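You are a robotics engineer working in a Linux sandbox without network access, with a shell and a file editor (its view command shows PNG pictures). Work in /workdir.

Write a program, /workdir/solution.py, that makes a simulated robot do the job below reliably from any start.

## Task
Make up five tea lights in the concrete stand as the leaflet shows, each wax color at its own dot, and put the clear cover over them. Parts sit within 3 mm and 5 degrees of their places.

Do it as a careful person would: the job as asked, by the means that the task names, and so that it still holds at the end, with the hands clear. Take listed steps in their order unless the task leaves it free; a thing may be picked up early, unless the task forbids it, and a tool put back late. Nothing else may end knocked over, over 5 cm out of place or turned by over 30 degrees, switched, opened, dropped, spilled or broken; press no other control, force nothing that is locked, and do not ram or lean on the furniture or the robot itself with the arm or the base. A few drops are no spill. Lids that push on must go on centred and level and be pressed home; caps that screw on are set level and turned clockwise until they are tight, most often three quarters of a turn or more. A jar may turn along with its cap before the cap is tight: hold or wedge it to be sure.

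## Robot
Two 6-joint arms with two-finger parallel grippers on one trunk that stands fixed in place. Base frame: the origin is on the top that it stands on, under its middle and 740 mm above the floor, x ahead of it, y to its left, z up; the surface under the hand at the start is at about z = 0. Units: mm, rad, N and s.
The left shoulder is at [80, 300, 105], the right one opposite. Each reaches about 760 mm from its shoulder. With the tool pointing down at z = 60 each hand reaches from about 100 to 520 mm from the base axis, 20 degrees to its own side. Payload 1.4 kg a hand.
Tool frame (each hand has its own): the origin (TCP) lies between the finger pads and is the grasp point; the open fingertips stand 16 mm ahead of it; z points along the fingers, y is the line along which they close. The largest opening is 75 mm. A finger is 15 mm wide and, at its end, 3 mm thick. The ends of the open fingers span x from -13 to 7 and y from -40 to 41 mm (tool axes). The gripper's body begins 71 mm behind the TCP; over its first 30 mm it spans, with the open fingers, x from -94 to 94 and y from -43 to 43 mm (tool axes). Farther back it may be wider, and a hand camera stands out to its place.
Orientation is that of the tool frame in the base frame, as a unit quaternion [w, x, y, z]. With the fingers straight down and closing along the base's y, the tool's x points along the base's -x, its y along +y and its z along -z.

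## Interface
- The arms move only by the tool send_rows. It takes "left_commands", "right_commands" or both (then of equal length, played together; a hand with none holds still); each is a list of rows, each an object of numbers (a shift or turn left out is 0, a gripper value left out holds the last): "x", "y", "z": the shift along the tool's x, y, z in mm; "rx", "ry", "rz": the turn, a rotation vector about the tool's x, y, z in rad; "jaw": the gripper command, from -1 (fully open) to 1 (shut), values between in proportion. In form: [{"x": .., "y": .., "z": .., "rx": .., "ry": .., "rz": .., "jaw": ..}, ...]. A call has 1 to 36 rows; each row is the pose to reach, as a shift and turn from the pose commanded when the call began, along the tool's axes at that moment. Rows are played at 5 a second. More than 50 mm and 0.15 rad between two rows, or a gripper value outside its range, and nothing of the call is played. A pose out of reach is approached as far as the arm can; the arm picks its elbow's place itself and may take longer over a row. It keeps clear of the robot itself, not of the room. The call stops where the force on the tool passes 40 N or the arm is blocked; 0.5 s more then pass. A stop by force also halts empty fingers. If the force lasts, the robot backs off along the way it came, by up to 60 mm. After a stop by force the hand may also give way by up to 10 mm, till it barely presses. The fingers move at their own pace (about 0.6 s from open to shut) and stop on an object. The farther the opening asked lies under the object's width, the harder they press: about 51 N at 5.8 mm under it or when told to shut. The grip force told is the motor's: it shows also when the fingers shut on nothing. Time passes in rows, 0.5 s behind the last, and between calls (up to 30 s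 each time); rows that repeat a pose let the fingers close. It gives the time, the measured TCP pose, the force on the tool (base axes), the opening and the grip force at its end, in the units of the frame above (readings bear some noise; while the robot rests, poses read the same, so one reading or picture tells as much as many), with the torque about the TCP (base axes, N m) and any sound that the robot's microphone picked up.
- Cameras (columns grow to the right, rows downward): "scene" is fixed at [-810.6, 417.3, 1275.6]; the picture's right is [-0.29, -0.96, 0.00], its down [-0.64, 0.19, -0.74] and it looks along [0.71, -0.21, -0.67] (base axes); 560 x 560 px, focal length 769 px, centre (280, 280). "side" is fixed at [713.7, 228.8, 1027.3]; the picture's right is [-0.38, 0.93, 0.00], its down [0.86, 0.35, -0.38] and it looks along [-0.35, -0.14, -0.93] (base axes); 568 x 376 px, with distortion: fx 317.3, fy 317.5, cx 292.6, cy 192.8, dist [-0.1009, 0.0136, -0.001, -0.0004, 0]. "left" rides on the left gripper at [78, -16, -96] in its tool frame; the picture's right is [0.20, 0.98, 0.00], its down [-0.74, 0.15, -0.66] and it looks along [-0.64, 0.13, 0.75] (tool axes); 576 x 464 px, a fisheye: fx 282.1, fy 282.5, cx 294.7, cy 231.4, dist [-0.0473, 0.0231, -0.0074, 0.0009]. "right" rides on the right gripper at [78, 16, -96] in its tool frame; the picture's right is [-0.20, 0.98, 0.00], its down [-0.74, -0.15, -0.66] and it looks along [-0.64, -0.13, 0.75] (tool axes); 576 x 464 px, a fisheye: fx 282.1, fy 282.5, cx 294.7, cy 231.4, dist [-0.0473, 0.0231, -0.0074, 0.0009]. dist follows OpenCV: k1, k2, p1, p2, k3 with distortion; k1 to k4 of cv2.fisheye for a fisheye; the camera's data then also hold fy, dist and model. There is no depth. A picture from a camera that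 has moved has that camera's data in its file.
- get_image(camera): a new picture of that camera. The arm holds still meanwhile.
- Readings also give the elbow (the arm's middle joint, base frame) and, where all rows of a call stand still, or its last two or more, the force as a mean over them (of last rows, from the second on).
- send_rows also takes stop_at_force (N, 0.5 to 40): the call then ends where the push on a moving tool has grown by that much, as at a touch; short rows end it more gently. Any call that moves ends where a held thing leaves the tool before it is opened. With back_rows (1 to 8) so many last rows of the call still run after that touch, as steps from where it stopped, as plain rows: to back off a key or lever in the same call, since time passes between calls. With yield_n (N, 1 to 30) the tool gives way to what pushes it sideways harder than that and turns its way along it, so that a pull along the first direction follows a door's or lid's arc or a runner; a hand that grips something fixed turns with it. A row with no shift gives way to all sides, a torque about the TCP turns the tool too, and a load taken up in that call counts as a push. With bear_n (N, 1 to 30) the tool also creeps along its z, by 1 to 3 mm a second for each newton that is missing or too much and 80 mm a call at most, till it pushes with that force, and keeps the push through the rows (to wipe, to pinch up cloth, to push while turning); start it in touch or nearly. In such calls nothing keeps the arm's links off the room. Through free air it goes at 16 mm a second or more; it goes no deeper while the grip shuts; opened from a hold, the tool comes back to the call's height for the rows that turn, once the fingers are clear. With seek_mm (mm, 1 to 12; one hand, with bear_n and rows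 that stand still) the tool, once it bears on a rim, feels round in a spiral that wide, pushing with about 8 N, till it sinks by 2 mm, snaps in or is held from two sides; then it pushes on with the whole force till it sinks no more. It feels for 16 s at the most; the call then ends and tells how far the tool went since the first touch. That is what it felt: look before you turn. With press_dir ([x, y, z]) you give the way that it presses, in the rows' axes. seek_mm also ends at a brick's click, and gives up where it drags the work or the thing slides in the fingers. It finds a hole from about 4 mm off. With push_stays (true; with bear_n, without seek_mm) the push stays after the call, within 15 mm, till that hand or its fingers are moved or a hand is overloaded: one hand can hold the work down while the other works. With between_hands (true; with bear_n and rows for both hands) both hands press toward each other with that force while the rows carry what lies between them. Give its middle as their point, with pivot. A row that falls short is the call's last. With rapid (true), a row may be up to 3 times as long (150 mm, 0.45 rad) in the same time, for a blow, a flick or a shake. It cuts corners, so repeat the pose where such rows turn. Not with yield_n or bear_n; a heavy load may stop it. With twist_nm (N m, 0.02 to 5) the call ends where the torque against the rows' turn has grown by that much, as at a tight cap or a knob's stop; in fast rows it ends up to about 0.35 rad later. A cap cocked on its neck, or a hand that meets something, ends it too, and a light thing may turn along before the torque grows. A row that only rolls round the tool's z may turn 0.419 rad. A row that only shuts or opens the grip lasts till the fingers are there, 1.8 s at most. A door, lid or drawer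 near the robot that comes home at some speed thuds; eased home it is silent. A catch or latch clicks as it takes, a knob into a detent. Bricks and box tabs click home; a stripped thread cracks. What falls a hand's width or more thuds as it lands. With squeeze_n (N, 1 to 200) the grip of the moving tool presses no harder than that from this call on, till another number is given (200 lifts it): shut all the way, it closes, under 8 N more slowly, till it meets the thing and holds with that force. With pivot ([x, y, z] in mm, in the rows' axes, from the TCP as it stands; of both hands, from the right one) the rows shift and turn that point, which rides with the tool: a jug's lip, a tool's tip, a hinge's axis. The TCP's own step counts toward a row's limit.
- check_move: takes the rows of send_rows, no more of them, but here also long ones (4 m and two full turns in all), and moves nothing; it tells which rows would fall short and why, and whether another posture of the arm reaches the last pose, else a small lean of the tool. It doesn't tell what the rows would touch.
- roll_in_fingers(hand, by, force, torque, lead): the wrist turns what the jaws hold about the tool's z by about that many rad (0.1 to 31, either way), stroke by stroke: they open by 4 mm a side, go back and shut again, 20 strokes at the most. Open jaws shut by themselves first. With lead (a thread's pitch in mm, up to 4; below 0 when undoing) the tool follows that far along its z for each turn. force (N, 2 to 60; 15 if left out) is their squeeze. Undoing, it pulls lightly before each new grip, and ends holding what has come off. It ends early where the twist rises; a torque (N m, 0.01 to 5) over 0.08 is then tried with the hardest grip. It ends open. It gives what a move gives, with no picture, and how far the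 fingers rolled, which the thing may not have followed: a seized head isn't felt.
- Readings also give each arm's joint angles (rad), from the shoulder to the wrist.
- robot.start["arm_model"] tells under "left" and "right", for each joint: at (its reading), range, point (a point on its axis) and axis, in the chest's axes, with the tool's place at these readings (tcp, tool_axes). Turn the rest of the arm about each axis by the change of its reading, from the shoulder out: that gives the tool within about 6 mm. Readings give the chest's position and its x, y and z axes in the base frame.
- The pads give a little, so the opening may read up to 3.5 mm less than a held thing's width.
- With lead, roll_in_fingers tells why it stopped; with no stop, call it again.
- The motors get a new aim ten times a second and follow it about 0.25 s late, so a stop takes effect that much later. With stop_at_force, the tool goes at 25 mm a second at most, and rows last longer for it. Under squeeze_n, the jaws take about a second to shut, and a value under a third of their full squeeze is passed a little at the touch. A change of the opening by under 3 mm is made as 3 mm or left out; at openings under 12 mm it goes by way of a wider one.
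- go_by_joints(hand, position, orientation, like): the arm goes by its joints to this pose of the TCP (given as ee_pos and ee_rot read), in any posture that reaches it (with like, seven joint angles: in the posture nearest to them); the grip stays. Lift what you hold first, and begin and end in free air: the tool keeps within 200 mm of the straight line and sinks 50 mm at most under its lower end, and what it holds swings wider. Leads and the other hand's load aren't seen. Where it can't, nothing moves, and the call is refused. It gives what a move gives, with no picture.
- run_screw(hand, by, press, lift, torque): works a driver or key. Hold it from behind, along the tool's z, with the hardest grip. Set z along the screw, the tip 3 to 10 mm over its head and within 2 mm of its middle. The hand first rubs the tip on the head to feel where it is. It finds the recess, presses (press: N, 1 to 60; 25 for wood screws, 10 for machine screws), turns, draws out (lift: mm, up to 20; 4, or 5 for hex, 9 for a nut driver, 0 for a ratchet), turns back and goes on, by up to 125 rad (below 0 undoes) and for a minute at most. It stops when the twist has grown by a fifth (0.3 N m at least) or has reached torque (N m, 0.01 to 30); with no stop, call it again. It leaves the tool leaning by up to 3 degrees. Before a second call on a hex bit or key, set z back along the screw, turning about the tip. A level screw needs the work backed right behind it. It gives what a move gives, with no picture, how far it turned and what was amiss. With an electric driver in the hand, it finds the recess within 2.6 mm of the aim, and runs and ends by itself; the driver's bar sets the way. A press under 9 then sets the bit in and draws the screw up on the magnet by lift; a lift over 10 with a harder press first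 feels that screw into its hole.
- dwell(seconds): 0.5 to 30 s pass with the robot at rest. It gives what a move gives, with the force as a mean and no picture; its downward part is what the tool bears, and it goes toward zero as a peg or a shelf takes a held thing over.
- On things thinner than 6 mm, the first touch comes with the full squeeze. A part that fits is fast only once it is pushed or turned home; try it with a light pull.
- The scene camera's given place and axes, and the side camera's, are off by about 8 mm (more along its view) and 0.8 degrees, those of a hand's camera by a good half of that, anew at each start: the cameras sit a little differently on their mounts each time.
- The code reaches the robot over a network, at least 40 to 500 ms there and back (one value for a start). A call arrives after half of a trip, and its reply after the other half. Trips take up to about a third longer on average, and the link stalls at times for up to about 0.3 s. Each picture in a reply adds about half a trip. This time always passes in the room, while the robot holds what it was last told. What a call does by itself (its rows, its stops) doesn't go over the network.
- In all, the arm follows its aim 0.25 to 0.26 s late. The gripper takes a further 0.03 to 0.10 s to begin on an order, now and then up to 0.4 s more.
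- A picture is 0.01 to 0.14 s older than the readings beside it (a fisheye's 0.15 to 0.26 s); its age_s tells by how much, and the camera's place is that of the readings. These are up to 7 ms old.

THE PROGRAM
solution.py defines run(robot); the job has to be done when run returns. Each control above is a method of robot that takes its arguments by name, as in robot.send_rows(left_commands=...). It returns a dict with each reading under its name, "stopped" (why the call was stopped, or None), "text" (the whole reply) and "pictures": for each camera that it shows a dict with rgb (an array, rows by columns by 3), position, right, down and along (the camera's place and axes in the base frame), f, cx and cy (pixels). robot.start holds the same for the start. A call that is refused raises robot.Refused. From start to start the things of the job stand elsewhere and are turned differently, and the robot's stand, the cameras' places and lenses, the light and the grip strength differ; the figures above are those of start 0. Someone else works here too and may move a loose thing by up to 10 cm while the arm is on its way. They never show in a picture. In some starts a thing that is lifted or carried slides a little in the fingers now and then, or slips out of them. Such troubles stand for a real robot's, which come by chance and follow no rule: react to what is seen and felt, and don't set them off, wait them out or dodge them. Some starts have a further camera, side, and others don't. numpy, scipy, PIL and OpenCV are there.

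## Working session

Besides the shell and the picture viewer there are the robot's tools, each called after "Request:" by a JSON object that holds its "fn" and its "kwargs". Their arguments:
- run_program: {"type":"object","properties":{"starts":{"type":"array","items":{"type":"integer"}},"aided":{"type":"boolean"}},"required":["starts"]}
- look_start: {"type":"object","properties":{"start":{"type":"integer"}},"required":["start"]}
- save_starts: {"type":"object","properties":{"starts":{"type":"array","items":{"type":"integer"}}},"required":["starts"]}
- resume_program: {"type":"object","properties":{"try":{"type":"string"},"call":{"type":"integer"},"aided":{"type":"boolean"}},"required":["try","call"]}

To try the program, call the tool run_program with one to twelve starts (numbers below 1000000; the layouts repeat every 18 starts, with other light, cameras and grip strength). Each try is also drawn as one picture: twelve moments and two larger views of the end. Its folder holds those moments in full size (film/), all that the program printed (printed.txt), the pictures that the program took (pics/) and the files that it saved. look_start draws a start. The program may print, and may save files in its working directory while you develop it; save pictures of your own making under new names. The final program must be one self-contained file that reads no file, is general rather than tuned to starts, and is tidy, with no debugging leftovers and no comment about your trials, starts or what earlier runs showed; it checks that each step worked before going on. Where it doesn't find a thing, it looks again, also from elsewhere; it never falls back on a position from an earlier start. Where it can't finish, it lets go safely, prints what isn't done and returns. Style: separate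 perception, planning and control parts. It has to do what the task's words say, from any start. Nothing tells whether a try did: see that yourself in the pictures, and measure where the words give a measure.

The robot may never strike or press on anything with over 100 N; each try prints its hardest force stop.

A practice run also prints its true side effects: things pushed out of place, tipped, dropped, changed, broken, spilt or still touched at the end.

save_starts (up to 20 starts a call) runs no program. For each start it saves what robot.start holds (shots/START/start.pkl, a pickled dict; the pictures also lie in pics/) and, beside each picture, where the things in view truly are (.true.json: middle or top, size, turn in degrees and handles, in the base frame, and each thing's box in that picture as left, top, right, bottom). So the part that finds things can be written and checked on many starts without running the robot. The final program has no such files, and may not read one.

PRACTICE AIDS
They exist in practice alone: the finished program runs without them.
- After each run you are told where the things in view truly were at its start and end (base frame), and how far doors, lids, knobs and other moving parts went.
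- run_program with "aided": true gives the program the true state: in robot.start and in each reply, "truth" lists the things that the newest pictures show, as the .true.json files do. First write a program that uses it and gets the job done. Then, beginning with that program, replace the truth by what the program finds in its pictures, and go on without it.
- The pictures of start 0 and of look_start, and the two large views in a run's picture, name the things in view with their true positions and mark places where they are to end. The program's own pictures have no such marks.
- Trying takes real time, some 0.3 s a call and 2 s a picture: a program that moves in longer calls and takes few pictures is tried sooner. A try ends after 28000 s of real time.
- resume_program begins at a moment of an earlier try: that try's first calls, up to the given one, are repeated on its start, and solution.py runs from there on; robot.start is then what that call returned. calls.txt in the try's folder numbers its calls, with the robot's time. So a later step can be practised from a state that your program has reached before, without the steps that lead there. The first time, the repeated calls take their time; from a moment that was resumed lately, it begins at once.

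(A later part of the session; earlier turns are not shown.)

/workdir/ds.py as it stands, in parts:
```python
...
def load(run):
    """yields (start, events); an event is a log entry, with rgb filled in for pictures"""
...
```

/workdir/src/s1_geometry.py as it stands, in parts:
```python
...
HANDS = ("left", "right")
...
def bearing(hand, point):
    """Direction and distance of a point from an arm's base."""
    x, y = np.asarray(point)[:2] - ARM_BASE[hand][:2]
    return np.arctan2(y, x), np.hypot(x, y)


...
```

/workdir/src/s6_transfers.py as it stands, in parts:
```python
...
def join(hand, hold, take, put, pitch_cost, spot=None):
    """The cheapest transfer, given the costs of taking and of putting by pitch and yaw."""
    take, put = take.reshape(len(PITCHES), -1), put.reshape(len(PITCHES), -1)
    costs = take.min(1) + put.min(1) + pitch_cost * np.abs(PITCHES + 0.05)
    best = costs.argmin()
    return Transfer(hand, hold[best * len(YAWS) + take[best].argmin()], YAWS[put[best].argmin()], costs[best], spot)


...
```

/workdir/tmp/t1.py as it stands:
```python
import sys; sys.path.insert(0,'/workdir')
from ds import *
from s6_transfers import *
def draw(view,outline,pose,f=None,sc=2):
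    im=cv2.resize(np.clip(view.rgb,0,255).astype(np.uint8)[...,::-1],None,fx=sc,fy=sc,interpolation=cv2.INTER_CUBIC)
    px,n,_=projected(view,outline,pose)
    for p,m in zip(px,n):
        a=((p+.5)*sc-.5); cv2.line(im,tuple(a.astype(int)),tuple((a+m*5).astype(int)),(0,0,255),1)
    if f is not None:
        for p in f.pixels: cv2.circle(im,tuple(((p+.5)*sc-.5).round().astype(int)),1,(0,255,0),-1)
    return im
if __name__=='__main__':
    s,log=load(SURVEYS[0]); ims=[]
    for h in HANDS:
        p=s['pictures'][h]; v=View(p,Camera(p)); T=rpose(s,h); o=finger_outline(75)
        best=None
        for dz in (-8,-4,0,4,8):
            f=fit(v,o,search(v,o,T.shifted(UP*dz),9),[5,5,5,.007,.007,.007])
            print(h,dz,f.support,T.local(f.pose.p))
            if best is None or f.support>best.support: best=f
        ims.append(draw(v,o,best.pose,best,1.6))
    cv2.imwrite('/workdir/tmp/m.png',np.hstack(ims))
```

```bash
cd /workdir && cat src/s7_control.py src/s8_hand.py src/s9_job.py exp/dev.py exp/e5.py lg.py
```

```text
from s6_transfers import *  # dev
# ======================================================================================
# Control: one arm's moves and grip
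# ======================================================================================


class Setback(Exception):
    """A step didn't work."""


def read_pose(reply, hand):
    w, x, y, z = reply[hand + "_ee_rot"]
    return Pose(reply[hand + "_ee_pos"], Rotation.from_quat([x, y, z, w]).as_matrix())


class Arm:
    """Moves one hand to true poses, through the estimate of its errors."""

    def __init__(self, robot, hand, estimate):
        self.robot, self.hand, self.estimate = robot, hand, estimate
        self.reply = robot.start
        self.aim = self.reading

    @property
    def reading(self):
        return read_pose(self.reply, self.hand)

    @property
    def tool(self):
        return self.estimate.tool(self.hand)

    @property
    def opening(self):
        return max(self.reply[self.hand + "_opening"], 0.0)

    @property
    def force(self):
        return np.array(self.reply[self.hand + "_wrist_force"])

    def play(self, aims, opening=None, **options):
        """Sends poses, in the readings' terms, as rows. Returns why the call was stopped, if it was."""
        for first in range(0, len(aims), 36):
            rows = []
            for aim in aims[first:first + 36]:
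                step = self.aim.inverse() @ aim
                rows.append(dict(zip(("x", "y", "z", "rx", "ry", "rz"), np.r_[step.p, to_rotvec(step.R)].tolist())))
                if opening is not None:
                    rows[-1]["jaw"] = float(1.0 - 2.0 * opening / FULL_OPENING)
            self.reply = self.robot.send_rows(**{self.hand + "_commands": rows}, **options)
            self.estimate.follow(self.hand, self.reading)
            self.aim = self.reading if self.reply["stopped"] else aim
            if self.reply["stopped"]:
                return self.reply["stopped"]
        return None

    def travel(self, poses, opening=None):
        """Follows a route through free air."""
        lag = self.reading.step_to(self.aim)
        if norm(lag[:3]) > 3.0 or norm(lag[3:]) > 0.02:
            self.aim = self.reading
        aims = [self.aim]
        for pose in poses:
            aims += self._between(aims[-1], aims[-1].step_to(self.estimate.reading_for(self.hand, pose)), 48.0)
        stopped = self.play(aims[1:] + aims[-1:], opening)
        if stopped:
            raise Setback(f"the {self.hand} arm was stopped on its way ({stopped})")

    def glide(self, pose, step=8.0, gain=1.0, **options):
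        """Moves straight toward a pose near by. Returns why it was stopped, if it was."""
        change = gain * self.reading.step_to(self.estimate.reading_for(self.hand, pose))
        aims = self._between(self.aim, change, step)
        return self.play(aims + aims[-1:], **options)

    def settle(self, pose, within=0.4):
        """Corrects the hand's pose till the readings put it within so many mm of the one asked."""
        goal = self.estimate.reading_for(self.hand, pose)
        for _ in range(6):
            miss = self.reading.step_to(goal)
            if norm(miss[:3]) < within and norm(miss[3:]) < 0.02 * within + 0.003:
                break
            aims = self._between(self.aim, miss * [0.85, 0.85, 0.85, 0.6, 0.6, 0.6], 8.0)
            if self.play(aims + aims[-1:]):
                break

    def grip(self, opening, squeeze=200.0, rows=2):
        self.play([self.aim] * rows, opening, squeeze_n=squeeze)
        return self.opening

    @staticmethod
    def _between(start, change, step):
        count = int(max(norm(change[:3]) / step, norm(change[3:]) / 0.145)) + 1
        return [start.nudged(change * (k + 1) / count) for k in range(count)]
from s7_control import *  # dev
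# ======================================================================================
# Control, part 2: one hand's skills, each checked by its camera
# ======================================================================================

TRAVEL_HEIGHT = 50.0  # nothing on the table stands this tall
GRIP = {"cup": (38.0, 3.0), "wick": (0.0, 8.0), "wax": (0.0, 8.0), "cover": (54.0, 12.0)}  # opening asked and squeeze
HELD_OPENING = {"cup": (37.0, 42.0), "wick": (0.6, 3.5), "wax": (33.0, 37.5), "cover": (54.5, 60.0)}


class Hand:
    """Takes an arm to places, and picks and puts parts with it."""

    def __init__(self, robot, name, scene):
        self.robot, self.name, self.scene = robot, name, scene
        self.arm = Arm(robot, name, scene.estimate)
        self.load = None
        self.parked = False

    @property
    def held(self):
        """The pose of the load's foot in the tool frame."""
        return self.scene.estimate.seat(self.name) @ self.load.seen

    def space(self, opening=None, without=None):
        load = load_spheres(self.load.kind, self.held) if self.load else None
        return Space(self.scene, self.name, self.arm.opening if opening is None else opening, load, without)

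    def go(self, pose, opening=None):
        way = route(self.space(opening), self.arm.tool, pose)
        if way is None:
            raise Setback(f"the {self.name} arm has no clear way")
        self.parked = False
        self.arm.travel(way, opening)

    def park(self):
        if not self.parked:
            self.go(rest_pose(self.space()))
            self.parked = True

    def rise(self, height):
        """Goes straight up."""
        space, start = self.space(), self.arm.tool
        self.arm.travel([leant(space, start.shifted(rise * UP)) for rise in np.linspace(0.0, height, int(height / 13.0) + 2)[1:]])

    def shoot(self):
        picture = self.robot.get_image(camera=self.name)["pictures"][self.name]
        return self.scene.shot(self.name, picture, self.arm.opening)

    def look(self):
        """Takes a picture into the map. Returns the verdict on each thing."""
        shot = self.shoot()
        if self.load:
            self.load.hide(shot.view)
        return self.scene.observe(shot)

    def sight(self, thing):
        """Looks for a thing at its place on the map."""
        if self.look().get(thing) != FOUND and self.look().get(thing) != FOUND:
            thing.misses = max(thing.misses, GONE if thing.kind in RADIUS else 0)
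            raise Setback(f"the {thing.kind} isn't seen where it was")

    def line_up(self, thing, goal, within):
        """Corrects the hand till its camera shows it at goal(), a pose that goes by the thing."""
        self.arm.glide(goal())
        for _ in range(3):
            self.arm.settle(goal(), 0.7 * within)
            self.sight(thing)
            if norm(self.arm.tool.p - goal().p) < within:
                return
        self.arm.settle(goal(), 0.7 * within)

    def pick(self, thing, hold):
        """Takes a round part from the table and lifts it."""
        kind = thing.kind
        tips = hold([0.0, 0.0, FINGERTIP])[2]

        def above(distance):
            return leant(self.space(), backed_off(hold.shifted(thing.place), distance))

        self.go(above(TRAVEL_HEIGHT - tips), OPEN_FOR[kind])
        self.sight(thing)
        self.line_up(thing, lambda: above(HEIGHT[kind] + 5.0 - tips), 2.0)
        self.line_up(thing, lambda: hold.shifted(thing.place), 0.9)
        least, most = HELD_OPENING[kind]
        if not least < self.arm.grip(*GRIP[kind], rows=6) < most:
            raise Setback(f"the fingers didn't close on the {kind}")
        self.scene.estimate.loosen(thing, 2.0)
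        self.sight(thing)
        pose = on_table(*thing.place[:2], facing(self.arm.tool))
        self.scene.things.remove(thing)
        self.scene.carried = self.load = Load(kind, thing.colour, self.scene.estimate.camera(self.name).pose.inverse() @ pose)
        self.rise(TRAVEL_HEIGHT)
        self.look()

    def carrying_to(self, place, yaw):
        """The tool pose that has the load upright with its foot at a place."""
        return Pose(place, turn(2, yaw)) @ self.held.inverse()

    def release(self, opening):
        self.arm.grip(opening)
        self.scene.carried = self.load = None

    def put_down(self, spot, yaw):
        """Stands the load on the table."""
        load = self.load
        self.go(leant(self.space(), self.carrying_to(spot + TRAVEL_HEIGHT * UP, yaw)))
        self.look()
        self.arm.glide(self.carrying_to(spot + 8.0 * UP, yaw))
        self.arm.settle(self.carrying_to(spot + 0.5 * UP, yaw), 0.7)
        self.release(OPEN_FOR[load.kind])
        thing = self.scene.estimate.add(load.kind, on_table(*spot[:2]), 3.0)
        thing.colour = load.colour
        self.scene.enter(thing)
        self.withdraw()
        self.sight(thing)

    def withdraw(self):
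        """Draws the open fingers back and up, above all things."""
        space, start = self.space(), self.arm.tool
        height = max(TRAVEL_HEIGHT + 3.0 - start([0.0, 0.0, FINGERTIP])[2], 10.0)
        self.arm.travel([leant(space, backed_off(start, distance)) for distance in np.linspace(0.0, height, 4)[1:]])

    def put_in(self, pocket, yaw):
        """Lowers a round load into a pocket of the stand and lets go of it."""
        scene, kind, stand = self.scene, self.load.kind, self.scene.one("stand")

        def over(height):
            return self.carrying_to(scene.pocket(pocket) + height * UP, yaw)

        self.go(leant(self.space(), over(CARRY_HEIGHT[kind])))
        self.sight(stand)
        self.line_up(stand, lambda: over(AIM_HEIGHT[kind]), 0.6)
        if kind == "wick":
            self.line_up(stand, lambda: over(RELEASE_HEIGHT[kind]), 0.6)
        else:
            self.arm.glide(over(RELEASE_HEIGHT[kind]), 4.0)
            self.arm.settle(over(RELEASE_HEIGHT[kind]), 0.6)
            self.look()
        self.release(RELEASE_TO[kind])
        scene.filled[pocket] += 1
        scene.estimate.loosen(stand, 0.3)
        self.withdraw()
        self.look()
from s8_hand import *  # dev
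# ======================================================================================
# The job
# ======================================================================================


class Job:
    def __init__(self, robot):
        start = robot.start
        estimate = Estimate({hand: read_pose(start, hand) for hand in HANDS},
                            {hand: Camera(start["pictures"][hand]) for hand in HANDS})
        self.scene = Scene(start, estimate)
        self.hands = {hand: Hand(robot, hand, self.scene) for hand in HANDS}

    def hand(self, name):
        """A hand to work with, with the other one out of its way."""
        self.hands[other(name)].park()
        return self.hands[name]

    def survey(self, interest, count):
        """Looks over the cells of interest with both hands' cameras."""
        shots = []
        for name, poses in viewpoints(self.scene, HANDS, interest * self.scene.table, count).items():
            for pose in poses:
                try:
                    self.hand(name).go(pose, FULL_OPENING)
                    shots.append(self.hands[name].shoot())
                except Setback:
                    continue
        self.scene.survey(shots)

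    def find_all(self):
        scene = self.scene
        for count in (22, 12, 12):
            if all(scene.lacking(kind) <= 0 for kind in HEIGHT):
                return
            self.survey(0.4**scene.looks, count)

    def bring(self, thing, pocket):
        transfer = plan_transfer(self.scene, thing, pocket)
        if transfer is None:
            raise Setback(f"a {thing.kind} is out of reach")
        hand = self.hand(transfer.hand)
        hand.pick(thing, transfer.hold)
        if transfer.spot is None:
            hand.put_in(pocket, transfer.yaw)
        else:
            hand.put_down(transfer.spot, transfer.yaw)

    def fill(self, layer):
        scene, kind = self.scene, LAYERS[layer]
        tried = Counter()
        for _ in range(14):
            pockets = [pocket for pocket, level in enumerate(scene.filled) if level == layer]
            choices = [(thing, pocket) for thing in scene.of_kind(kind) for pocket in pockets
                       if thing.colour in (None, scene.dot(pocket)) and tried[thing] < 2]
            if not choices:
                return
            thing, pocket = min(choices, key=lambda choice: (tried[choice[0]], choice[1], norm(choice[0].place - scene.one("stand").place)))
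            try:
                self.bring(thing, pocket)
            except Setback as setback:
                print(setback)
                tried[thing] += 1
                for hand in self.hands.values():
                    if hand.load or hand.arm.tool.p[2] < 60:
                        hand.release(OPEN_FOR[kind])
                        hand.withdraw()

    def run(self):
        self.find_all()
        for layer in range(len(LAYERS)):
            self.fill(layer)
        for hand in self.hands.values():
            hand.park()
        print(self.scene.filled)


def run(robot):
    Job(robot).run()
import pickle, time, sys, traceback, os
class Recorder:
    """dev only: records replies (without pixels), the call stack and the program's beliefs"""
    def __init__(s, robot): s._r = robot; s.start = robot.start; s.Refused = robot.Refused; s.log = []; s.job = None
    def __getattr__(s, name):
        f = getattr(s._r, name)
        def call(**k):
            stack = []; fr = sys._getframe(1)
            while fr and fr.f_code.co_name != 'run': stack.append(fr.f_code.co_name); fr = fr.f_back
            if s.log and s.job: s.log[-1]['after'] = belief(s.job)
            t = time.time(); r = f(**k)
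            slim = {n: v for n, v in r.items() if n not in ('pictures', 'text')}
            slim['pictures'] = {c: {n: v for n, v in p.items() if n != 'rgb'} for c, p in r.get('pictures', {}).items()}
            s.log.append(dict(name=name, args=k, reply=slim, tag='/'.join(stack[::-1]), t=t, dt=time.time() - t, cpu=time.process_time(), text=r.get('text', '') if r.get('stopped') else '')); return r
        return call
    def save(s): pickle.dump((s.start, s.log), open('rec.pkl', 'wb'))
def belief(job):
    sc = job.scene; e = sc.estimate; P = lambda T: (T.p, T.R)
    return dict(tool={h: P(e.tool(h)) for h in HANDS}, cam={h: P(e.camera(h).pose) for h in HANDS}, filled=list(sc.filled), leaflet=P(sc.leaflet),
                things=[(t.kind, t.colour, e.mean[t.state].copy(), t.hits, t.misses) for t in sc.things],
                load=sc.carried and (sc.carried.kind, P(sc.carried.seen)), opening={h: job.hands[h].arm.opening for h in HANDS})
_run, _init = run, Job.__init__
def run(robot):
    robot = Recorder(robot)
    def init(job, r): _init(job, r); robot.job = job
    Job.__init__ = init
    t = time.time()
    try: _run(robot)
    except Exception: traceback.print_exc(limit=-4, file=sys.stdout)
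    finally:
        if robot.log and robot.job: robot.log[-1]['after'] = belief(robot.job)
        robot.save(); import resource
        print(f'[{len(robot.log)} calls {time.time() - t:.0f}s cpu {time.process_time():.0f}s {resource.getrusage(0).ru_maxrss >> 10}MB {os.uname().nodename[:6]}]')
def run(robot):
    job = Job(robot); hand = job.hand('left'); arm = hand.arm; rng = np.random.default_rng(1); out = []
    def Q(q): return forward('left', q)
    for out_r, pitch in ((330, 0.0), (500, 0.35)):
        hand.go(stance('left', -0.3, out_r, 70, pitch, 0.3)); G0 = arm.reading; q0 = inverse('left', G0)
        def trial(name, f, n=7):
            for k in range(n):
                G = G0.shifted(rng.uniform(-1.5, 1.5, 3)); aims = f(G); arm.play(aims); out.append((out_r, name, (G.p, G.R), (arm.reading.p, arm.reading.R)))
            E = np.array([Pose(*g).step_to(Pose(*r)) for o, nm, g, r in out[-n + 1:]]) * [1, 1, 1, 1e3, 1e3, 1e3]
            print(out_r, name, E.mean(0).round(1)[:3], E.std(0).round(2)[:3], E.std(0).round(1)[3:])
        up = lambda G, h: G.shifted(h * UP)
        trial('fast', lambda G: [up(G, 12), up(G, 12), G, G, G])
        trial('slow', lambda G: [up(G, 12), up(G, 12), up(G, 9), up(G, 6), up(G, 3), G, G])
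        d = np.array([0.012, -0.012, -0.03, 0.04, 0.022, 0.02])
        J = lambda G, s, d=d: Q(inverse('left', G) + s * d)
        trial('jfast', lambda G: [J(G, 1), J(G, 1), G, G, G])
        trial('jslow', lambda G: [J(G, 1), J(G, 1), J(G, .7), J(G, .4), J(G, .2), G, G])
        w = np.array([0.008, 0.014, -0.018, 0.012, 0.012, 0.01])
        trial('dith1', lambda G: [J(G, s, w) for s in (1.3, -1.2, 1.1, -1, .9, -.8, .7, -.6, .5, -.4, .3, -.2, 0)])
        trial('dith2', lambda G: [J(G, s, w) for s in (1.1, 1.1, -.9, -.9, .75, .75, -.6, -.6, .45, .45, -.3, -.3, 0)])
    pickle.dump(out, open('out.pkl', 'wb'))
"""lg.py run [first last] : prints the log of a dev run ; lg.py run -p no... : pictures with beliefs"""
from ds import *
from s9_job import *
def P(t): return Pose(*t)
def short(tag): return '/'.join(t for t in tag.split('/') if t not in ('play','shoot','<lambda>','fill','bring','find_all'))
def near(T,kind,p,col=None):
    c=[t for t in T if kind_of(t['name'])==kind]
    return min(c,key=lambda t:norm(np.array(t['centre'][:2])-p[:2])) if c else None
def show(run,a=0,b=10**9,only=None):
    s,log=load(run)
    for e in log[max(a-1,0):b]:
        r=e['reply']; B=e.get('after')
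        if only and only not in e['tag']: continue
        if e['name']=='send_rows':
            h='left' if 'left_commands' in e['args'] else 'right'; rows=e['args'][h+'_commands']; T=P(B['tool'][h])
            print(e['no'],h[0],short(e['tag']),len(rows),np.array([rows[-1][k] for k in 'xyz']).round(1),'tcp',T.p.round(1),f"p{np.degrees(np.arccos(-T.R[2,2])):.0f} op {r[h+'_opening']} g {r[h+'_gripper_force']}",'F',r[h+'_wrist_force'],r['stopped'] or '')
        else: print(e['no'],'   PIC' if e['name']=='get_image' else e['name'],short(e['tag']))
def prior(log,no):
    return next(e['after'] for e in log[no-2::-1] if 'after' in e)
def view_of(log,no,after=True):
    e=log[no-1]; (h,p),=e['reply']['pictures'].items(); B=e['after'] if after else prior(log,no)
    v=View(rgb(p),Camera(p).at(P(B['cam'][h]))); v.hide_gripper(P(B['tool'][h]),B['opening'][h]); return h,v,B
def pic(log,no,sc=1.,box=None,marks=True):
    h,v,B=view_of(log,no); im=cv2.resize(v.raw[...,::-1],None,fx=sc,fy=sc,interpolation=cv2.INTER_CUBIC); eye=v.camera.pose.p
    items=[(k,on_table(*x),(0,0,255) if m else (0,255,0)) for k,c,x,hi,m in B['things']]
    if B['load']: items.append((B['load'][0],v.camera.pose@P(B['load'][1]),(0,255,255)))
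    for k,T,col in items if marks else []:
        o=stand_outline(T.local(eye),[32. if l else 0 for l in B['filled']]) if k=='stand' else lines(np.roll(rectangle(OUTLINE,42),1,0),rectangle(OUTLINE,42),0,4.) if k=='cover' else part_outline(k,T.local(eye))
        pts=T(o.points); pts=pts[v.camera.pose.local(pts)[:,2]>0]
        for q in v.camera.project(pts): cv2.circle(im,tuple(np.round((q+.5)*sc-.5).astype(int)),0 if sc<2 else 1,col,-1)
    if box: im=im[int(box[1]*sc):int(box[3]*sc),int(box[0]*sc):int(box[2]*sc)].copy()
    cv2.putText(im,f"{no} {short(log[no-1]['tag'])}",(3,14),0,.45,(0,255,255)); return im
def sheet(ims,cols,out='/workdir/tmp/m.png'):
    ims=list(ims)
    while len(ims)%cols: ims.append(ims[0]*0)
    cv2.imwrite(out,np.vstack([np.hstack(ims[i:i+cols]) for i in range(0,len(ims),cols)]))
def rundir(x): return x if '/' in x else f'/workdir/runs/{int(x.split("_")[0]):03d}_start{x.split("_")[1]}'
if __name__=='__main__':
    a=sys.argv[1:]; run=rundir(a[0])
    if len(a)>1 and a[1] in('-p','-z','-Z'):
        s,log=load(run); z=a[1]; nos=[int(n) for n in a[2:]]
        sheet([pic(log,n,*{'-p':(1.,None),'-z':(1.6,(120,70,480,330)),'-Z':(3.,(210,130,390,290))}[z]) for n in nos],min(3,len(nos)))
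    elif len(a)>1 and not a[1].isdigit(): show(run,only=a[1])
    else: show(run,*map(int,a[1:]))
```

```bash
cd /workdir && cat ds.py plotlay.py tmp/t10.py tmp/t11.py fake.py | head -170; ls runs; ls runs/011_start13 | head
```

```text
"""dev: dataset loader for recorded runs"""
import sys, pickle, glob, json, os
sys.path.insert(0, '/workdir/src')
import numpy as np, cv2
np.set_printoptions(precision=2, suppress=True, linewidth=190)
from scipy.spatial.transform import Rotation
from s1_geometry import *
def rpose(r, h):
    q = r[h + '_ee_rot']; return Pose(r[h + '_ee_pos'], Rotation.from_quat([*q[1:], q[0]]).as_matrix())
def load(run):
    """yields (start, events); an event is a log entry, with rgb filled in for pictures"""
    start, log = pickle.load(open(f'{run}/rec.pkl', 'rb'))
    files = sorted((f for f in glob.glob(f'{run}/pics/*.png') if int(os.path.basename(f).split('_')[0]) > 0), key=lambda f: int(os.path.basename(f).split('_')[0]))
    shots = [(c, p) for e in log for c, p in e['reply'].get('pictures', {}).items()]
    files = files[len(files) - len(shots):] if len(files) > len(shots) else files
    for i, e in enumerate(log): e['no'] = i + 1
    for (c, p), f in zip(shots, files):
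        assert f.endswith(c + '.png'), (c, f); p['file'] = f
    return start, log
def rgb(p):
    if 'rgb' not in p: p['rgb'] = cv2.imread(p['file'])[..., ::-1].copy()
    return p
def kind_of(name):
    if 'tea light' not in name and 'wax blank' not in name and 'cover' not in name: return None
    for k in ('stand', 'cover', 'cup', 'wick', 'wax'):
        if k in name: return k
def truths(start, log):
    out = {}
    for r in [start] + [e['reply'] for e in log]:
        for t in r.get('truth', []): out[(t['name'], tuple(t['centre']))] = t
    return list(out.values())
SURVEYS = sorted(glob.glob('/workdir/runs/010_start*'))
from ds import *
LAY=pickle.load(open('/workdir/layouts.pkl','rb'))
COL=dict(pink=(180,150,255),yellow=(0,220,255),green=(0,200,0),blue=(255,120,0),purple=(220,60,160))
def draw(L,s,sc=.3):
    im=np.full((int(1000*sc),int(1050*sc),3),50,np.uint8)
    P=lambda x,y:(int((550-y)*sc),int((900-x)*sc))
    for h in HANDS:
        cv2.circle(im,P(*ARM_BASE[h][:2]),int(40*sc),(200,200,200),1); cv2.circle(im,P(*ARM_BASE[h][:2]),int(470*sc),(90,90,90),1); cv2.circle(im,P(*ARM_BASE[h][:2]),int(690*sc),(70,70,120),1)
    cv2.circle(im,P(0,0),int(50*sc),(200,200,200),1)
    T=on_table(*L['leaflet']); cv2.polylines(im,[np.array([P(*p[:2]) for p in T([[-210,-96,0],[210,-96,0],[210,96,0],[-210,96,0]])])],True,(255,255,255))
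    for k,c,x,y,yaw in L['things']:
        if k in RADIUS: cv2.circle(im,P(x,y),int(RADIUS[k]*sc+1),COL.get(c,(255,255,255) if k=='wick' else (170,170,170)),-1 if k!='cup' else 1)
        else: cv2.polylines(im,[np.array([P(*p[:2]) for p in on_table(x,y,np.radians(yaw))([[-126,-29,0],[126,-29,0],[126,29,0],[-126,29,0]])])],True,(255,255,0) if k=='cover' else (0,120,255))
    cv2.putText(im,f"{s} n={len(L['things'])}",(3,14),0,.5,(0,255,255)); return im
if __name__=='__main__':
    ims=[draw(LAY[s],s) for s in range(18)]
    cv2.imwrite('/workdir/tmp/m.png',np.vstack([np.hstack(ims[i:i+6]) for i in (0,6,12)]))
from t1 import *
import time,s5_scene
def replay(run,verbose=True):
    s,log=load(run); est=Estimate({h:rpose(s,h) for h in HANDS},{h:Camera(s['pictures'][h]) for h in HANDS}); sc=Scene(s,est); shots=[]
    for e in log:
        if e['name']=='send_rows':
            for h in HANDS: est.follow(h,rpose(e['reply'],h))
        for h,p in e['reply']['pictures'].items(): shots.append(sc.shot(h,rgb(p),75))
    return s,log,est,sc,shots
def compare(sc,T):
    T=[t for t in T if kind_of(t['name'])]; A=[];B=[]; out=[]; pairs=[]
    for th in sc.things:
        c=[t for t in T if kind_of(t['name'])==th.kind]; t=min(c,key=lambda t:norm(th.place[:2]-t['centre'][:2])) if c else None
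        if t is None or norm(th.place[:2]-t['centre'][:2])>25: out.append(f'FALSE {th.kind} {th.place[:2].round()} {th.hits}/{th.misses}')
        else: pairs.append((th,t)); T.remove(t)
    A=np.array([th.place[:2] for th,t in pairs]); B=np.array([t['centre'][:2] for th,t in pairs]); a,b=A-A.mean(0),B-B.mean(0)
    ang=np.arctan2((a[:,0]*b[:,1]-a[:,1]*b[:,0]).sum(),(a*b).sum()); E=a@turn(2,ang)[:2,:2].T-b
    out+=[f'MISSED {t["name"]} {t["centre"]}' for t in T]
    return ' '.join(f'{th.kind[:2]}{th.hits}/{th.misses}:{norm(e):.1f}'+(f'({np.degrees(wrap(th.pose.yaw+ang-np.radians(t["yaw"]),np.pi)):.1f})' if th.kind in('stand','cover') else '') for (th,t),e in zip(pairs,E))+f' | shift {(B-A).mean(0).round()} {np.degrees(ang):.1f} '+'; '.join(out)
if __name__=='__main__':
    for run in SURVEYS:
        s,log,est,sc,shots=replay(run); t=time.time(); sc.survey(shots)
        print(run[-8:],f'{time.time()-t:.0f}s',''.join(str(sc.dot(k))[:2] for k in range(5)),compare(sc,truths(s,log)))
from t10 import *
for run in SURVEYS:
    s,log,est,sc,shots=replay(run); t=time.time(); vp=viewpoints(sc,HANDS,sc.table*1.,24); t1=time.time()-t; sc.survey(shots)
    print(run[-8:],{h:len(v) for h,v in vp.items()},round(t1,1),len(sc.bare_places()),end=' ')
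    if not sc.one('stand'): print('no stand'); continue
    t=time.time()
    for lev,kind in enumerate(LAYERS):
        for k,th in enumerate(sc.of_kind(kind)):
            pk=[sc.dot(i) for i in range(5)].index(th.colour) if kind=='wax' else k
            p=plan_transfer(sc,th,pk); print(f'{kind[:2]}:'+(f'{p.hand[0]}{np.degrees(np.arccos(-p.hold.R[2,2])):.0f}/{p.cost:.1f}{"R" if p.spot is not None else ""}' if p else 'NONE'),end=' ')
            sc.things.remove(th); sc.filled[pk]=lev+1
    print(round(time.time()-t))
"""kinematic stand-in for the robot: checks row limits, no physics"""
import pickle, numpy as np
from scipy.spatial.transform import Rotation as Ro
class Fake:
    class Refused(Exception): pass
    def __init__(s, n):
        s.start = pickle.load(open(f'/workdir/shots/{n}/start.pkl', 'rb')); s.r = dict(s.start, stopped=None); s.rows = 0; s.calls = 0
    def send_rows(s, **k):
        h = 'left' if 'left_commands' in k else 'right'; q = s.r[h + '_ee_rot']; R = Ro.from_quat([*q[1:], q[0]]); p = np.array(s.r[h + '_ee_pos']); last = (np.zeros(3), Ro.identity())
        for row in k[h + '_commands']:
            d = np.array([row[a] for a in 'xyz']); w = Ro.from_rotvec([row['r' + a] for a in 'xyz'])
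            assert np.linalg.norm(d - last[0]) <= 50 and (w * last[1].inv()).magnitude() <= .15; last = d, w; s.rows += 1
        q = (R * w).as_quat(); s.calls += 1; s.r = dict(s.r); s.r[h + '_ee_pos'] = list(p + R.apply(d)); s.r[h + '_ee_rot'] = [q[3], *q[:3]]; return s.r
    def get_image(s, camera): return s.r
002_start2
003_start2
004_start2
004_start9
005_start2
006_start2
007_start2
007_start9
008_start9
010_start0
010_start11
010_start16
010_start17
010_start22
010_start3
010_start31
010_start5
011_start13
011_start2
011_start3
011_start9
012_start2
012_start9
calls.txt
film
film.png
pics
printed.txt
rec.pkl
solution.py
```

View /workdir/start0/pics/000_scene.png

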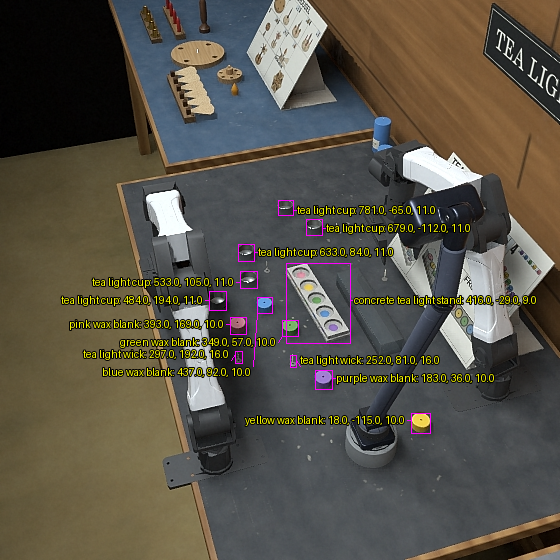

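```bash
cd /workdir && python3 plotlay.py && cp tmp/m.png tmp/lay.png && python3 - <<'E'
from ds import *
L=pickle.load(open('layouts.pkl','rb'))
for s in range(18):
    o=[]
    for k,c,x,y,yaw in L[s]['things']:
        r=[bearing(h,[x,y])[1] for h in HANDS]
        if k in('stand','cover'): o.append(f'{k}({x:.0f},{y:.0f},{yaw:.0f}|{r[0]:.0f},{r[1]:.0f})')
        elif min(r)>600 or min(r)<150: o.append(f'{k}({x:.0f},{y:.0f}|{r[0]:.0f},{r[1]:.0f})')
    print(s,len(L[s]['things']),' '.join(o))
E
```

```text
0 18 stand(416,-29,-176|485,447) cup(781,-65|808,758) cup(633,84|612,690) cup(679,-112|744,647) wick(657,-168|759,611) cover(339,-129,-178|512,327)
1 16 stand(311,-53,180|433,352) cup(647,-128|726,612) cup(752,-117|808,716) wick(616,34|616,649)
2 17 stand(389,176,-136|352,579) cup(686,288|626,859) cover(461,120,-133|440,581)
3 18 stand(303,215,-87|257,569) cup(176,373|137,683) wick(178,305|118,616) cover(424,370,103|371,762) None(666,217|612,797)
4 17 stand(399,169,-136|363,579) cup(648,525|630,1013) cup(754,239|697,879) cup(660,225|605,797) cover(452,114,-135|434,570)
5 17 stand(316,163,48|290,529) cover(360,86,-135|369,489)
6 16 stand(410,-30,173|481,442) cup(741,-58|769,723) cup(690,-187|796,640)
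7 16 stand(399,181,-138|359,588) cup(752,222|696,867)
8 17 stand(333,-30,-178|428,384) cup(723,102|692,775) cup(621,28|623,650) cover(283,-118,176|474,288)
9 17 stand(425,179,-137|385,602) cup(667,403|616,929) cover(512,129,-142|483,623)
10 17 stand(378,222,-136|327,611) cup(659,397|607,919) wick(654,199|603,776) wick(145,203|129,510) cover(432,112,38|417,555)
11 18 stand(397,-58,-179|492,415) cup(759,96|728,803) cup(766,-20|775,759) cup(613,-63|661,602) wick(693,-103|750,663) wick(675,51|663,708) cover(400,-145,178|560,374)
12 16 stand(347,231,-123|295,604) wick(89,175|128,476) wax(184,221|147,536) wax(136,258|87,563)
13 21 stand(344,200,-90|301,575) wax(160,288|101,596) cover(465,36,93|483,526) None(662,218|608,794) None(702,697|755,1186) None(252,1125|847,1438) None(724,780|819,1268)
14 17 stand(370,199,-135|326,587) cup(608,589|620,1044) wick(703,349|645,914) cover(432,136,-128|407,573)
15 17 stand(388,209,-137|340,606) cup(658,351|600,884) cup(664,530|646,1027) cover(508,124,-136|481,617)
16 16 stand(349,-17,-94|429,404) wick(192,330|135,644)
17 19 stand(367,229,-143|315,612) cup(678,225|623,811) cup(665,517|643,1017) cup(652,422|604,934) wax(204,286|145,603) cover(484,179,-135|441,640) None(954,315|894,1085)
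```

View /workdir/tmp/lay.png

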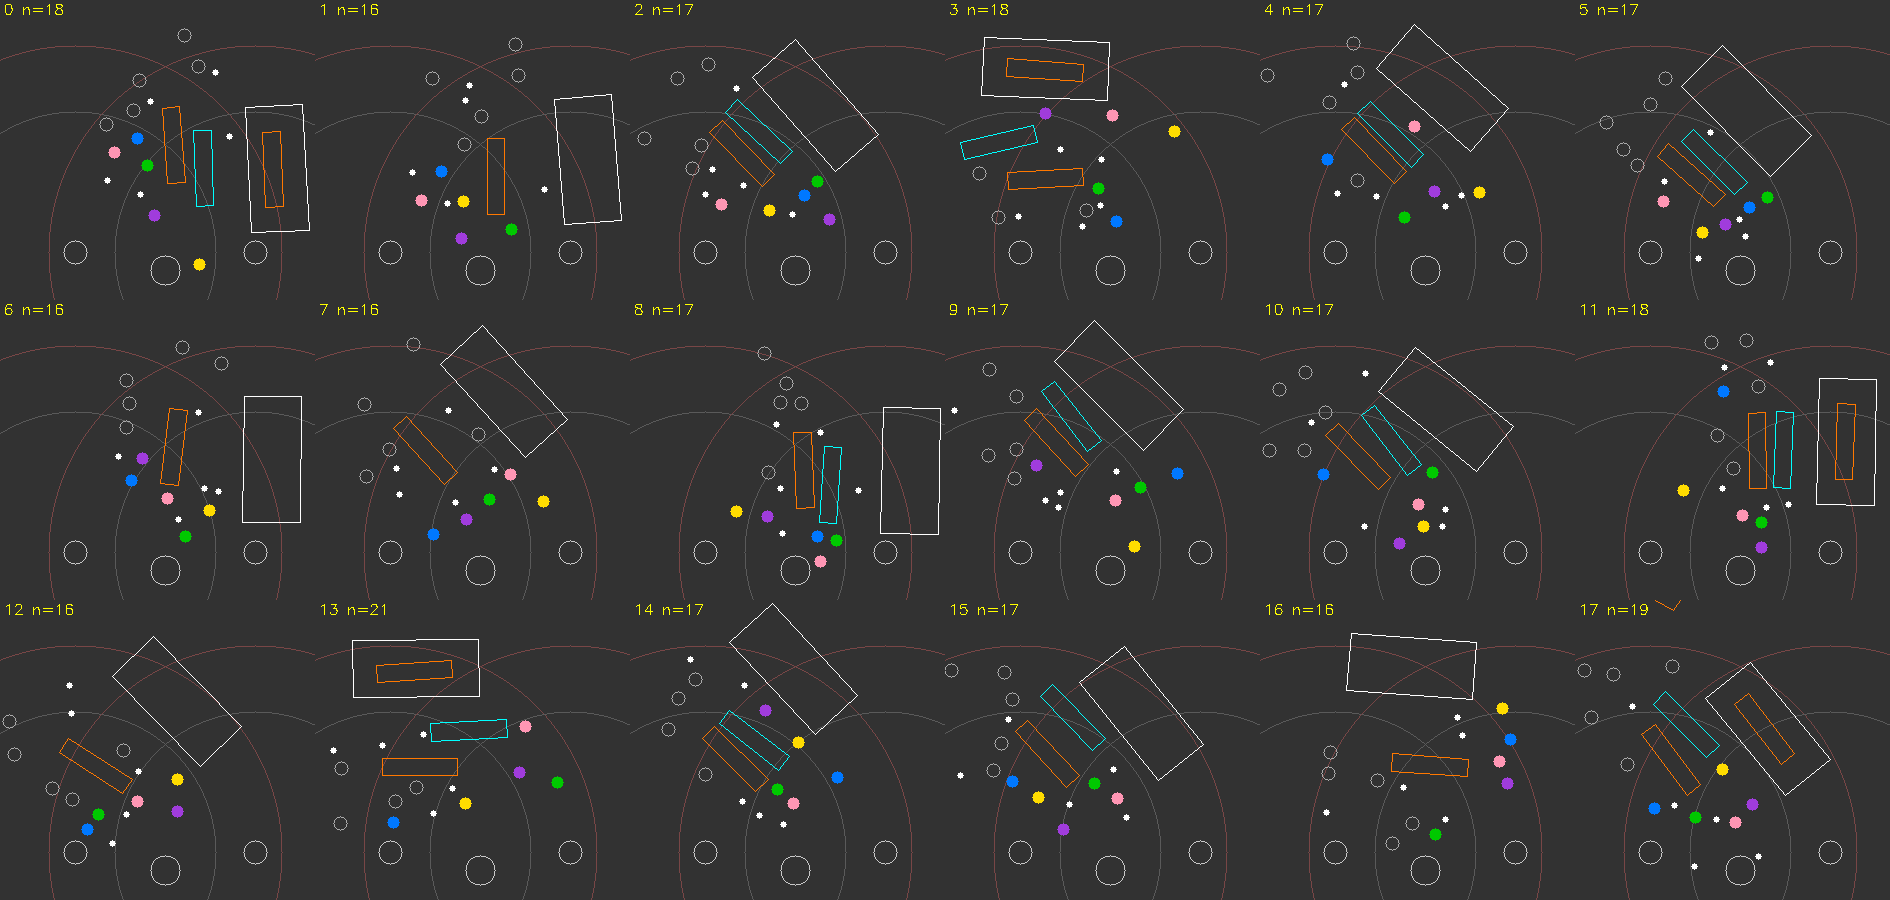

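```bash
cd /workdir && cat runs/012_start2/printed.txt runs/012_start9/printed.txt; python3 lg.py 11_13 1 135 | cut -c1-150 | sed -n 48,135p
```

```text
330 fast [0.7 0.2 1.6] [0.54 0.3  1.07] [1.1 2.9 0.9]
330 slow [ 0.4 -0.   1.2] [0.48 0.39 1.09] [1.3 3.8 1.1]
330 jfast [0.4 0.  1.6] [0.42 0.72 1.04] [2.  1.1 1.6]
330 jslow [0.5 0.1 1.1] [0.43 0.39 0.99] [2.5 2.2 1.9]
330 dith1 [ 0.1 -0.2 -0.4] [0.28 0.44 0.31] [1.8 1.5 1.3]
330 dith2 [-0.3  0.2 -0.3] [0.36 0.53 0.44] [2.1 1.1 1.5]
500 fast [-1.3  0.3 -1. ] [0.25 0.46 0.83] [0.5 1.9 1. ]
500 slow [-0.5  0.4 -1.2] [0.62 0.43 1.79] [1.1 3.6 1. ]
500 jfast [0.6 1.3 2.5] [0.24 0.3  0.95] [1.9 1.6 2.1]
500 jslow [0.2 0.8 1.3] [0.57 0.24 1.31] [2.  2.  1.4]
500 dith1 [ 0.1  0.7 -0.3] [0.43 0.57 0.85] [0.7 1.1 2. ]
500 dith2 [0.4 0.2 0.5] [0.52 0.69 0.67] [2.7 2.  1.3]
[87 calls 102s cpu 3s 149MB vm]
330 fast [0.6 0.2 1.3] [0.48 0.3  0.37] [0.9 1.4 1. ]
330 slow [0.2 0.2 1.4] [0.35 0.34 0.78] [1.  2.4 0.9]
330 jfast [0.5 0.9 1.7] [0.41 0.61 1.13] [2.2 2.2 2. ]
330 jslow [0.1 0.4 1.8] [0.77 0.61 0.82] [3.1 2.1 2.2]
330 dith1 [ 0.1  0.5 -0.4] [0.28 0.38 0.27] [1.5 0.8 2.3]
330 dith2 [ 0.1  0.4 -0.8] [0.6  0.24 0.18] [1.3 1.3 2.2]
500 fast [-1.  -0.4 -2.1] [0.67 0.39 1.23] [1.4 3.6 1.1]
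500 slow [-0.3 -0.1 -1.7] [0.6  0.14 1.48] [1.8 3.3 0.9]
500 jfast [-0.3  1.8  2.3] [0.6  0.82 1.75] [2.3 2.8 1.8]
500 jslow [0.2 1.  1.8] [0.46 0.24 0.96] [2.4 3.  2.2]
500 dith1 [0.1 0.2 0.3] [0.52 0.41 0.72] [1.8 2.1 1.5]
500 dith2 [0.2 0.4 0.6] [0.3  0.8  0.56] [2.1 2.1 1.9]
[87 calls 105s cpu 3s 150MB vm]
48 l pick/go/travel 11 [ 109.2 -203.8   87.7] tcp [268.  219.7  70.1] p3 op 54.0 g 0.1 F [0.1, 0.3, -0.3] 
49    PIC pick/sight/look
50 l pick/line_up/glide 5 [-0.1  0.7 27.2] tcp [265.5 219.6  42.6] p3 op 54.0 g 0.1 F [0.1, -0.9, 2.0] 
51    PIC pick/line_up/sight/look
52 l pick/line_up/glide 3 [-1.7  1.4 15.8] tcp [266.1 219.3  26.1] p3 op 54.0 g 0.0 F [1.1, -1.1, 1.9] 
53 l pick/line_up/settle 2 [ 0.5 -0.6 -0.4] tcp [265.7 219.3  26.3] p3 op 54.0 g 0.1 F [-0.3, -0.1, 0.9] 
54    PIC pick/line_up/sight/look
55 l pick/grip 6 [0. 0. 0.] tcp [264.3 219.1  25.5] p3 op 39.0 g 5.1 F [1.2, -0.4, -0.4] 
56    PIC pick/sight/look
57 l pick/rise/travel 5 [  3.2  -1.9 -52.3] tcp [265.2 219.6  75.7] p3 op 39.0 g 5.8 F [0.3, 1.6, -0.8] 
58    PIC pick/look
59 l put_in/go/travel 6 [-98.3 -78.    5.2] tcp [334.6 113.1  71.9] p3 op 39.0 g 5.3 F [-1.8, 1.5, -0.3] 
60    PIC put_in/sight/look
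61 l put_in/line_up/glide 5 [-1.1  1.7 24.4] tcp [334.6 113.6  48.6] p3 op 39.0 g 5.1 F [-0.3, -1.3, 1.6] 
62 l put_in/line_up/settle 2 [-0.5  0.1  0.9] tcp [334.9 113.3  47.8] p3 op 39.0 g 5.1 F [-1.1, 0.1, 1.2] 
63 l put_in/line_up/settle 2 [-0.   0.3  0.2] tcp [334.9 113.3  47.7] p3 op 39.0 g 5.2 F [-1.1, -0.5, 1.0] 
64    PIC put_in/line_up/sight/look
65 l put_in/line_up/settle 2 [-0.5  0.6  0. ] tcp [334.3 113.9  45.3] p4 op 39.0 g 4.8 F [-2.4, 1.5, -0.4] 
66 l put_in/line_up/settle 2 [-0.7 -0.3 -1.9] tcp [336.5 112.7  46.8] p3 op 39.0 g 5.5 F [0.1, -1.0, -0.4] 
67 l put_in/line_up/settle 2 [ 1.3 -0.3 -0.5] tcp [335.2 112.7  45.8] p4 op 39.0 g 4.6 F [5.4, -2.2, -0.6] 
68 l put_in/line_up/settle 2 [ 0.4  0.5 -1.4] tcp [335.1 113.4  46. ] p4 op 39.0 g 5.1 F [3.6, -2.7, -0.1] 
69 l put_in/line_up/settle 2 [ 0.  -0.2 -1.3] tcp [334.5 114.2  46.2] p3 op 39.0 g 5.1 F [0.5, 0.9, -0.5] 
70 l put_in/line_up/settle 2 [-0.8 -0.5 -1.1] tcp [334.6 114.   47.1] p3 op 39.0 g 5.3 F [-0.3, 0.7, -0.9] 
71    PIC put_in/line_up/sight/look
72 l put_in/line_up/settle 2 [-0.5 -1.2 -0.5] tcp [335.8 113.5  48.2] p3 op 39.0 g 5.2 F [0.8, 0.7, -1.1] 
73 l put_in/line_up/settle 2 [ 0.5 -0.5  0.6] tcp [335.8 113.4  48.2] p3 op 39.0 g 5.4 F [2.4, -0.7, 0.1] 
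74 l put_in/line_up/settle 2 [ 0.5 -0.5  0.6] tcp [334.1 114.3  47.8] p3 op 39.0 g 5.5 F [-2.5, 2.3, 0.4] 
75 l put_in/line_up/settle 2 [-1.2 -0.3  0.2] tcp [335.  113.3  48.9] p3 op 39.0 g 5.8 F [-3.0, 2.4, -1.3] 
76 l put_in/line_up/settle 2 [-0.1  0.   1.2] tcp [335.1 113.3  48.9] p3 op 39.0 g 4.4 F [-1.2, 1.9, -1.1] 
77 l put_in/line_up/settle 2 [-0.1  0.   1.2] tcp [335.9 112.3  48.4] p3 op 39.0 g 5.6 F [-0.9, 0.5, -0.2] 
78    PIC put_in/line_up/sight/look
79 l put_in/line_up/settle 2 [0.7 0.6 0.7] tcp [335.7 112.5  48.3] p3 op 39.0 g 5.0 F [-0.2, 0.8, 0.4] 
80 l put_in/line_up/settle 2 [0.7 0.3 0.7] tcp [334.9 113.1  46. ] p3 op 39.0 g 5.5 F [4.9, -4.0, 0.6] 
81 l put_in/line_up/settle 2 [-0.  -0.1 -1.3] tcp [334.7 112.8  45.9] p3 op 39.0 g 5.4 F [0.4, -0.7, 0.4] 
82 l put_in/line_up/settle 2 [-0.1  0.5 -1.4] tcp [334.7 113.6  47.8] p3 op 39.0 g 4.8 F [-2.4, 1.1, -0.4] 
83 l put_in/line_up/settle 2 [-0.6  0.1  0.2] tcp [334.7 113.4  47.7] p3 op 39.0 g 5.4 F [-1.8, 0.4, -0.7] 
84 l put_in/line_up/settle 2 [-0.4  0.2  0.1] tcp [335.  113.5  47.8] p3 op 39.0 g 5.6 F [-0.7, 0.2, -0.9] 
85 l put_in/glide 4 [-0.7 -0.3  9.8] tcp [336.3 112.4  41.3] p3 op 39.0 g 5.3 F [-0.4, 0.7, 1.5] 
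86 l put_in/settle 2 [1.1 0.5 2.9] tcp [335.  113.4  37.6] p3 op 39.0 g 5.3 F [-1.3, 0.6, 0.7] 
87 l put_in/settle 2 [-0.2  0.4 -0.4] tcp [335.  113.3  37.6] p3 op 39.0 g 5.5 F [-1.4, 1.0, -0.2] 
88 l put_in/settle 2 [-0.1  0.5 -0.4] tcp [335.1 113.3  36.8] p3 op 39.0 g 5.0 F [-1.6, 2.0, -0.6] 
89 l put_in/settle 2 [-0.   0.1 -1.1] tcp [335.  113.6  37.1] p3 op 39.0 g 5.0 F [-0.9, 0.2, -1.4] 
90 l put_in/settle 2 [-0.2 -0.2 -0.8] tcp [335.1 113.5  37. ] p3 op 39.0 g 5.2 F [-0.8, 1.6, -1.0] 
91 l put_in/settle 2 [-0.1 -0.2 -0.9] tcp [335.4 113.1  38.3] p3 op 39.0 g 5.0 F [-1.5, 1.2, 0.1] 
92    PIC put_in/look
93 l put_in/release/grip 2 [0. 0. 0.] tcp [335.6 113.1  38.2] p3 op 47.1 g 0.0 F [-1.2, 0.6, 0.2] 
94 l put_in/withdraw/travel 4 [  1.7  -0.7 -32.3] tcp [335.6 113.7  67.7] p4 op 47.1 g 0.0 F [0.1, 0.0, -1.1] 
95    PIC put_in/look
96 l pick/go/travel 10 [185.5  91.5   9.9] tcp [221.8 288.5  67.4] p3 op 54.0 g 0.1 F [2.4, -0.5, 0.6] 
97    PIC pick/sight/look
98 l pick/line_up/glide 5 [ 1.7  0.5 24.7] tcp [217.4 288.3  45.7] p3 op 54.0 g 0.1 F [0.6, 0.1, 0.4] 
99 l pick/line_up/settle 2 [-0.9 -0.8  2.3] tcp [217.5 288.   42.5] p3 op 54.0 g 0.0 F [0.3, 0.9, 0.1] 
100    PIC pick/line_up/sight/look
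101 l pick/line_up/glide 3 [-1.7 -0.3 15.9] tcp [217.8 287.4  27.3] p3 op 54.0 g 0.1 F [0.0, 1.4, 1.3] 
102 l pick/line_up/settle 2 [-0.3  0.6  0.5] tcp [218.6 286.9  26.4] p3 op 54.0 g 0.0 F [0.0, -0.1, 1.1] 
103 l pick/line_up/settle 2 [ 0.5  0.6 -0.2] tcp [217.9 287.5  26. ] p3 op 54.0 g 0.1 F [0.8, -0.6, 0.3] 
104 l pick/line_up/settle 2 [ 0.   0.  -0.6] tcp [217.8 287.5  26. ] p3 op 54.0 g 0.0 F [1.2, -1.2, 1.2] 
105 l pick/line_up/settle 2 [-0.1  0.  -0.6] tcp [217.8 287.7  26.1] p3 op 54.0 g 0.1 F [2.4, 0.9, -0.1] 
106 l pick/line_up/settle 2 [-0.2  0.2 -0.5] tcp [217.8 287.7  26.1] p3 op 54.0 g 0.0 F [1.1, -0.3, -0.5] 
107 l pick/line_up/settle 2 [-0.2  0.2 -0.5] tcp [217.9 287.8  26.1] p3 op 54.0 g 0.2 F [1.4, -0.3, -0.4] 
108    PIC pick/line_up/sight/look
109 l pick/line_up/settle 2 [-0.5 -0.1 -0.5] tcp [217.2 287.4  26.2] p3 op 54.0 g 0.0 F [-0.5, 1.2, -0.7] 
110 l pick/line_up/settle 2 [-0.6  0.1 -0.5] tcp [217.3 287.5  26.3] p3 op 54.0 g 0.0 F [-0.8, -0.7, -1.7] 
111 l pick/line_up/settle 2 [-0.6  0.1 -0.4] tcp [218.3 287.7  27.3] p3 op 54.0 g 0.1 F [-0.7, 0.7, -1.7] 
112 l pick/line_up/settle 2 [ 0.3 -0.1  0.5] tcp [218.4 287.8  27.3] p3 op 54.0 g 0.0 F [-0.4, 0.8, -0.4] 
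113 l pick/line_up/settle 2 [ 0.3 -0.1  0.5] tcp [218.5 287.8  27.2] p3 op 54.0 g 0.1 F [0.4, -1.0, -0.7] 
114 l pick/line_up/settle 2 [ 0.4 -0.1  0.5] tcp [218.5 287.8  27.2] p3 op 54.0 g 0.2 F [-0.6, 0.0, 0.5] 
115    PIC pick/line_up/sight/look
116 l pick/grip 6 [0. 0. 0.] tcp [218.6 287.9  27.6] p3 op 39.0 g 4.9 F [0.2, -0.4, -0.2] 
117    PIC pick/sight/look
118 l pick/rise/travel 5 [  2.1  -1.1 -52.8] tcp [219.4 288.9  78.4] p3 op 39.0 g 5.5 F [-1.1, -0.1, -2.4] 
119    PIC pick/look
120 l put_in/go/travel 9 [-100.6 -134.6    7.9] tcp [337.6 161.3  71.6] p2 op 39.0 g 5.8 F [-1.7, 1.4, -0.3] 
121    PIC put_in/sight/look
122 l put_in/line_up/glide 4 [-0.8 -1.3 22.1] tcp [336.4 160.   53. ] p3 op 39.0 g 5.9 F [-0.9, 1.4, 0.2] 
123 l put_in/line_up/settle 2 [0.2 0.8 2.9] tcp [336.1 160.1  50.1] p3 op 39.0 g 5.1 F [0.4, 0.2, 0.9] 
124 l put_in/line_up/settle 2 [0.  0.9 0.4] tcp [336.8 159.7  48.4] p3 op 39.0 g 5.3 F [-3.3, 1.4, 0.3] 
125 l put_in/line_up/settle 2 [ 0.7  0.4 -1. ] tcp [336.8 160.3  48.5] p3 op 39.0 g 5.0 F [0.8, -1.5, 0.3] 
126 l put_in/line_up/settle 2 [ 0.1 -0.3 -0.9] tcp [336.6 160.3  48.6] p3 op 39.0 g 5.1 F [0.9, -0.7, 0.4] 
127 l put_in/line_up/settle 2 [ 0.  -0.1 -0.8] tcp [336.5 160.5  48.7] p3 op 39.0 g 5.2 F [-0.2, -0.3, 0.3] 
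128 l put_in/line_up/settle 2 [-0.1  0.  -0.8] tcp [336.5 160.5  48.7] p3 op 39.0 g 5.9 F [-0.4, 0.0, -0.5] 
129    PIC put_in/line_up/sight/look
130 l put_in/line_up/settle 2 [ 0.   0.3 -0.9] tcp [335.7 160.8  49.5] p3 op 39.0 g 5.4 F [0.8, -1.4, 0.5] 
131 l put_in/line_up/settle 2 [-0.9  0.3 -0.1] tcp [335.6 160.7  49.6] p3 op 39.0 g 5.1 F [-1.0, 0.6, -1.2] 
132 l put_in/line_up/settle 2 [-0.8  0.4 -0. ] tcp [336.2 161.   49.5] p3 op 39.0 g 5.4 F [-0.3, -0.5, -1.2] 
133 l put_in/line_up/settle 2 [-0.7 -0.1 -0.1] tcp [337.8 160.   51.2] p2 op 39.0 g 5.8 F [-3.9, 1.4, -0.7] 
134 l put_in/line_up/settle 2 [ 0.8 -0.6  1.5] tcp [337.4 160.1  50.6] p2 op 39.0 g 5.1 F [2.5, -0.5, 0.4] 
135 l put_in/line_up/settle 2 [ 0.7 -0.3  0.9] tcp [337.  160.6  50.4] p3 op 39.0 g 5.8 F [0.3, 0.4, 0.7] 
```

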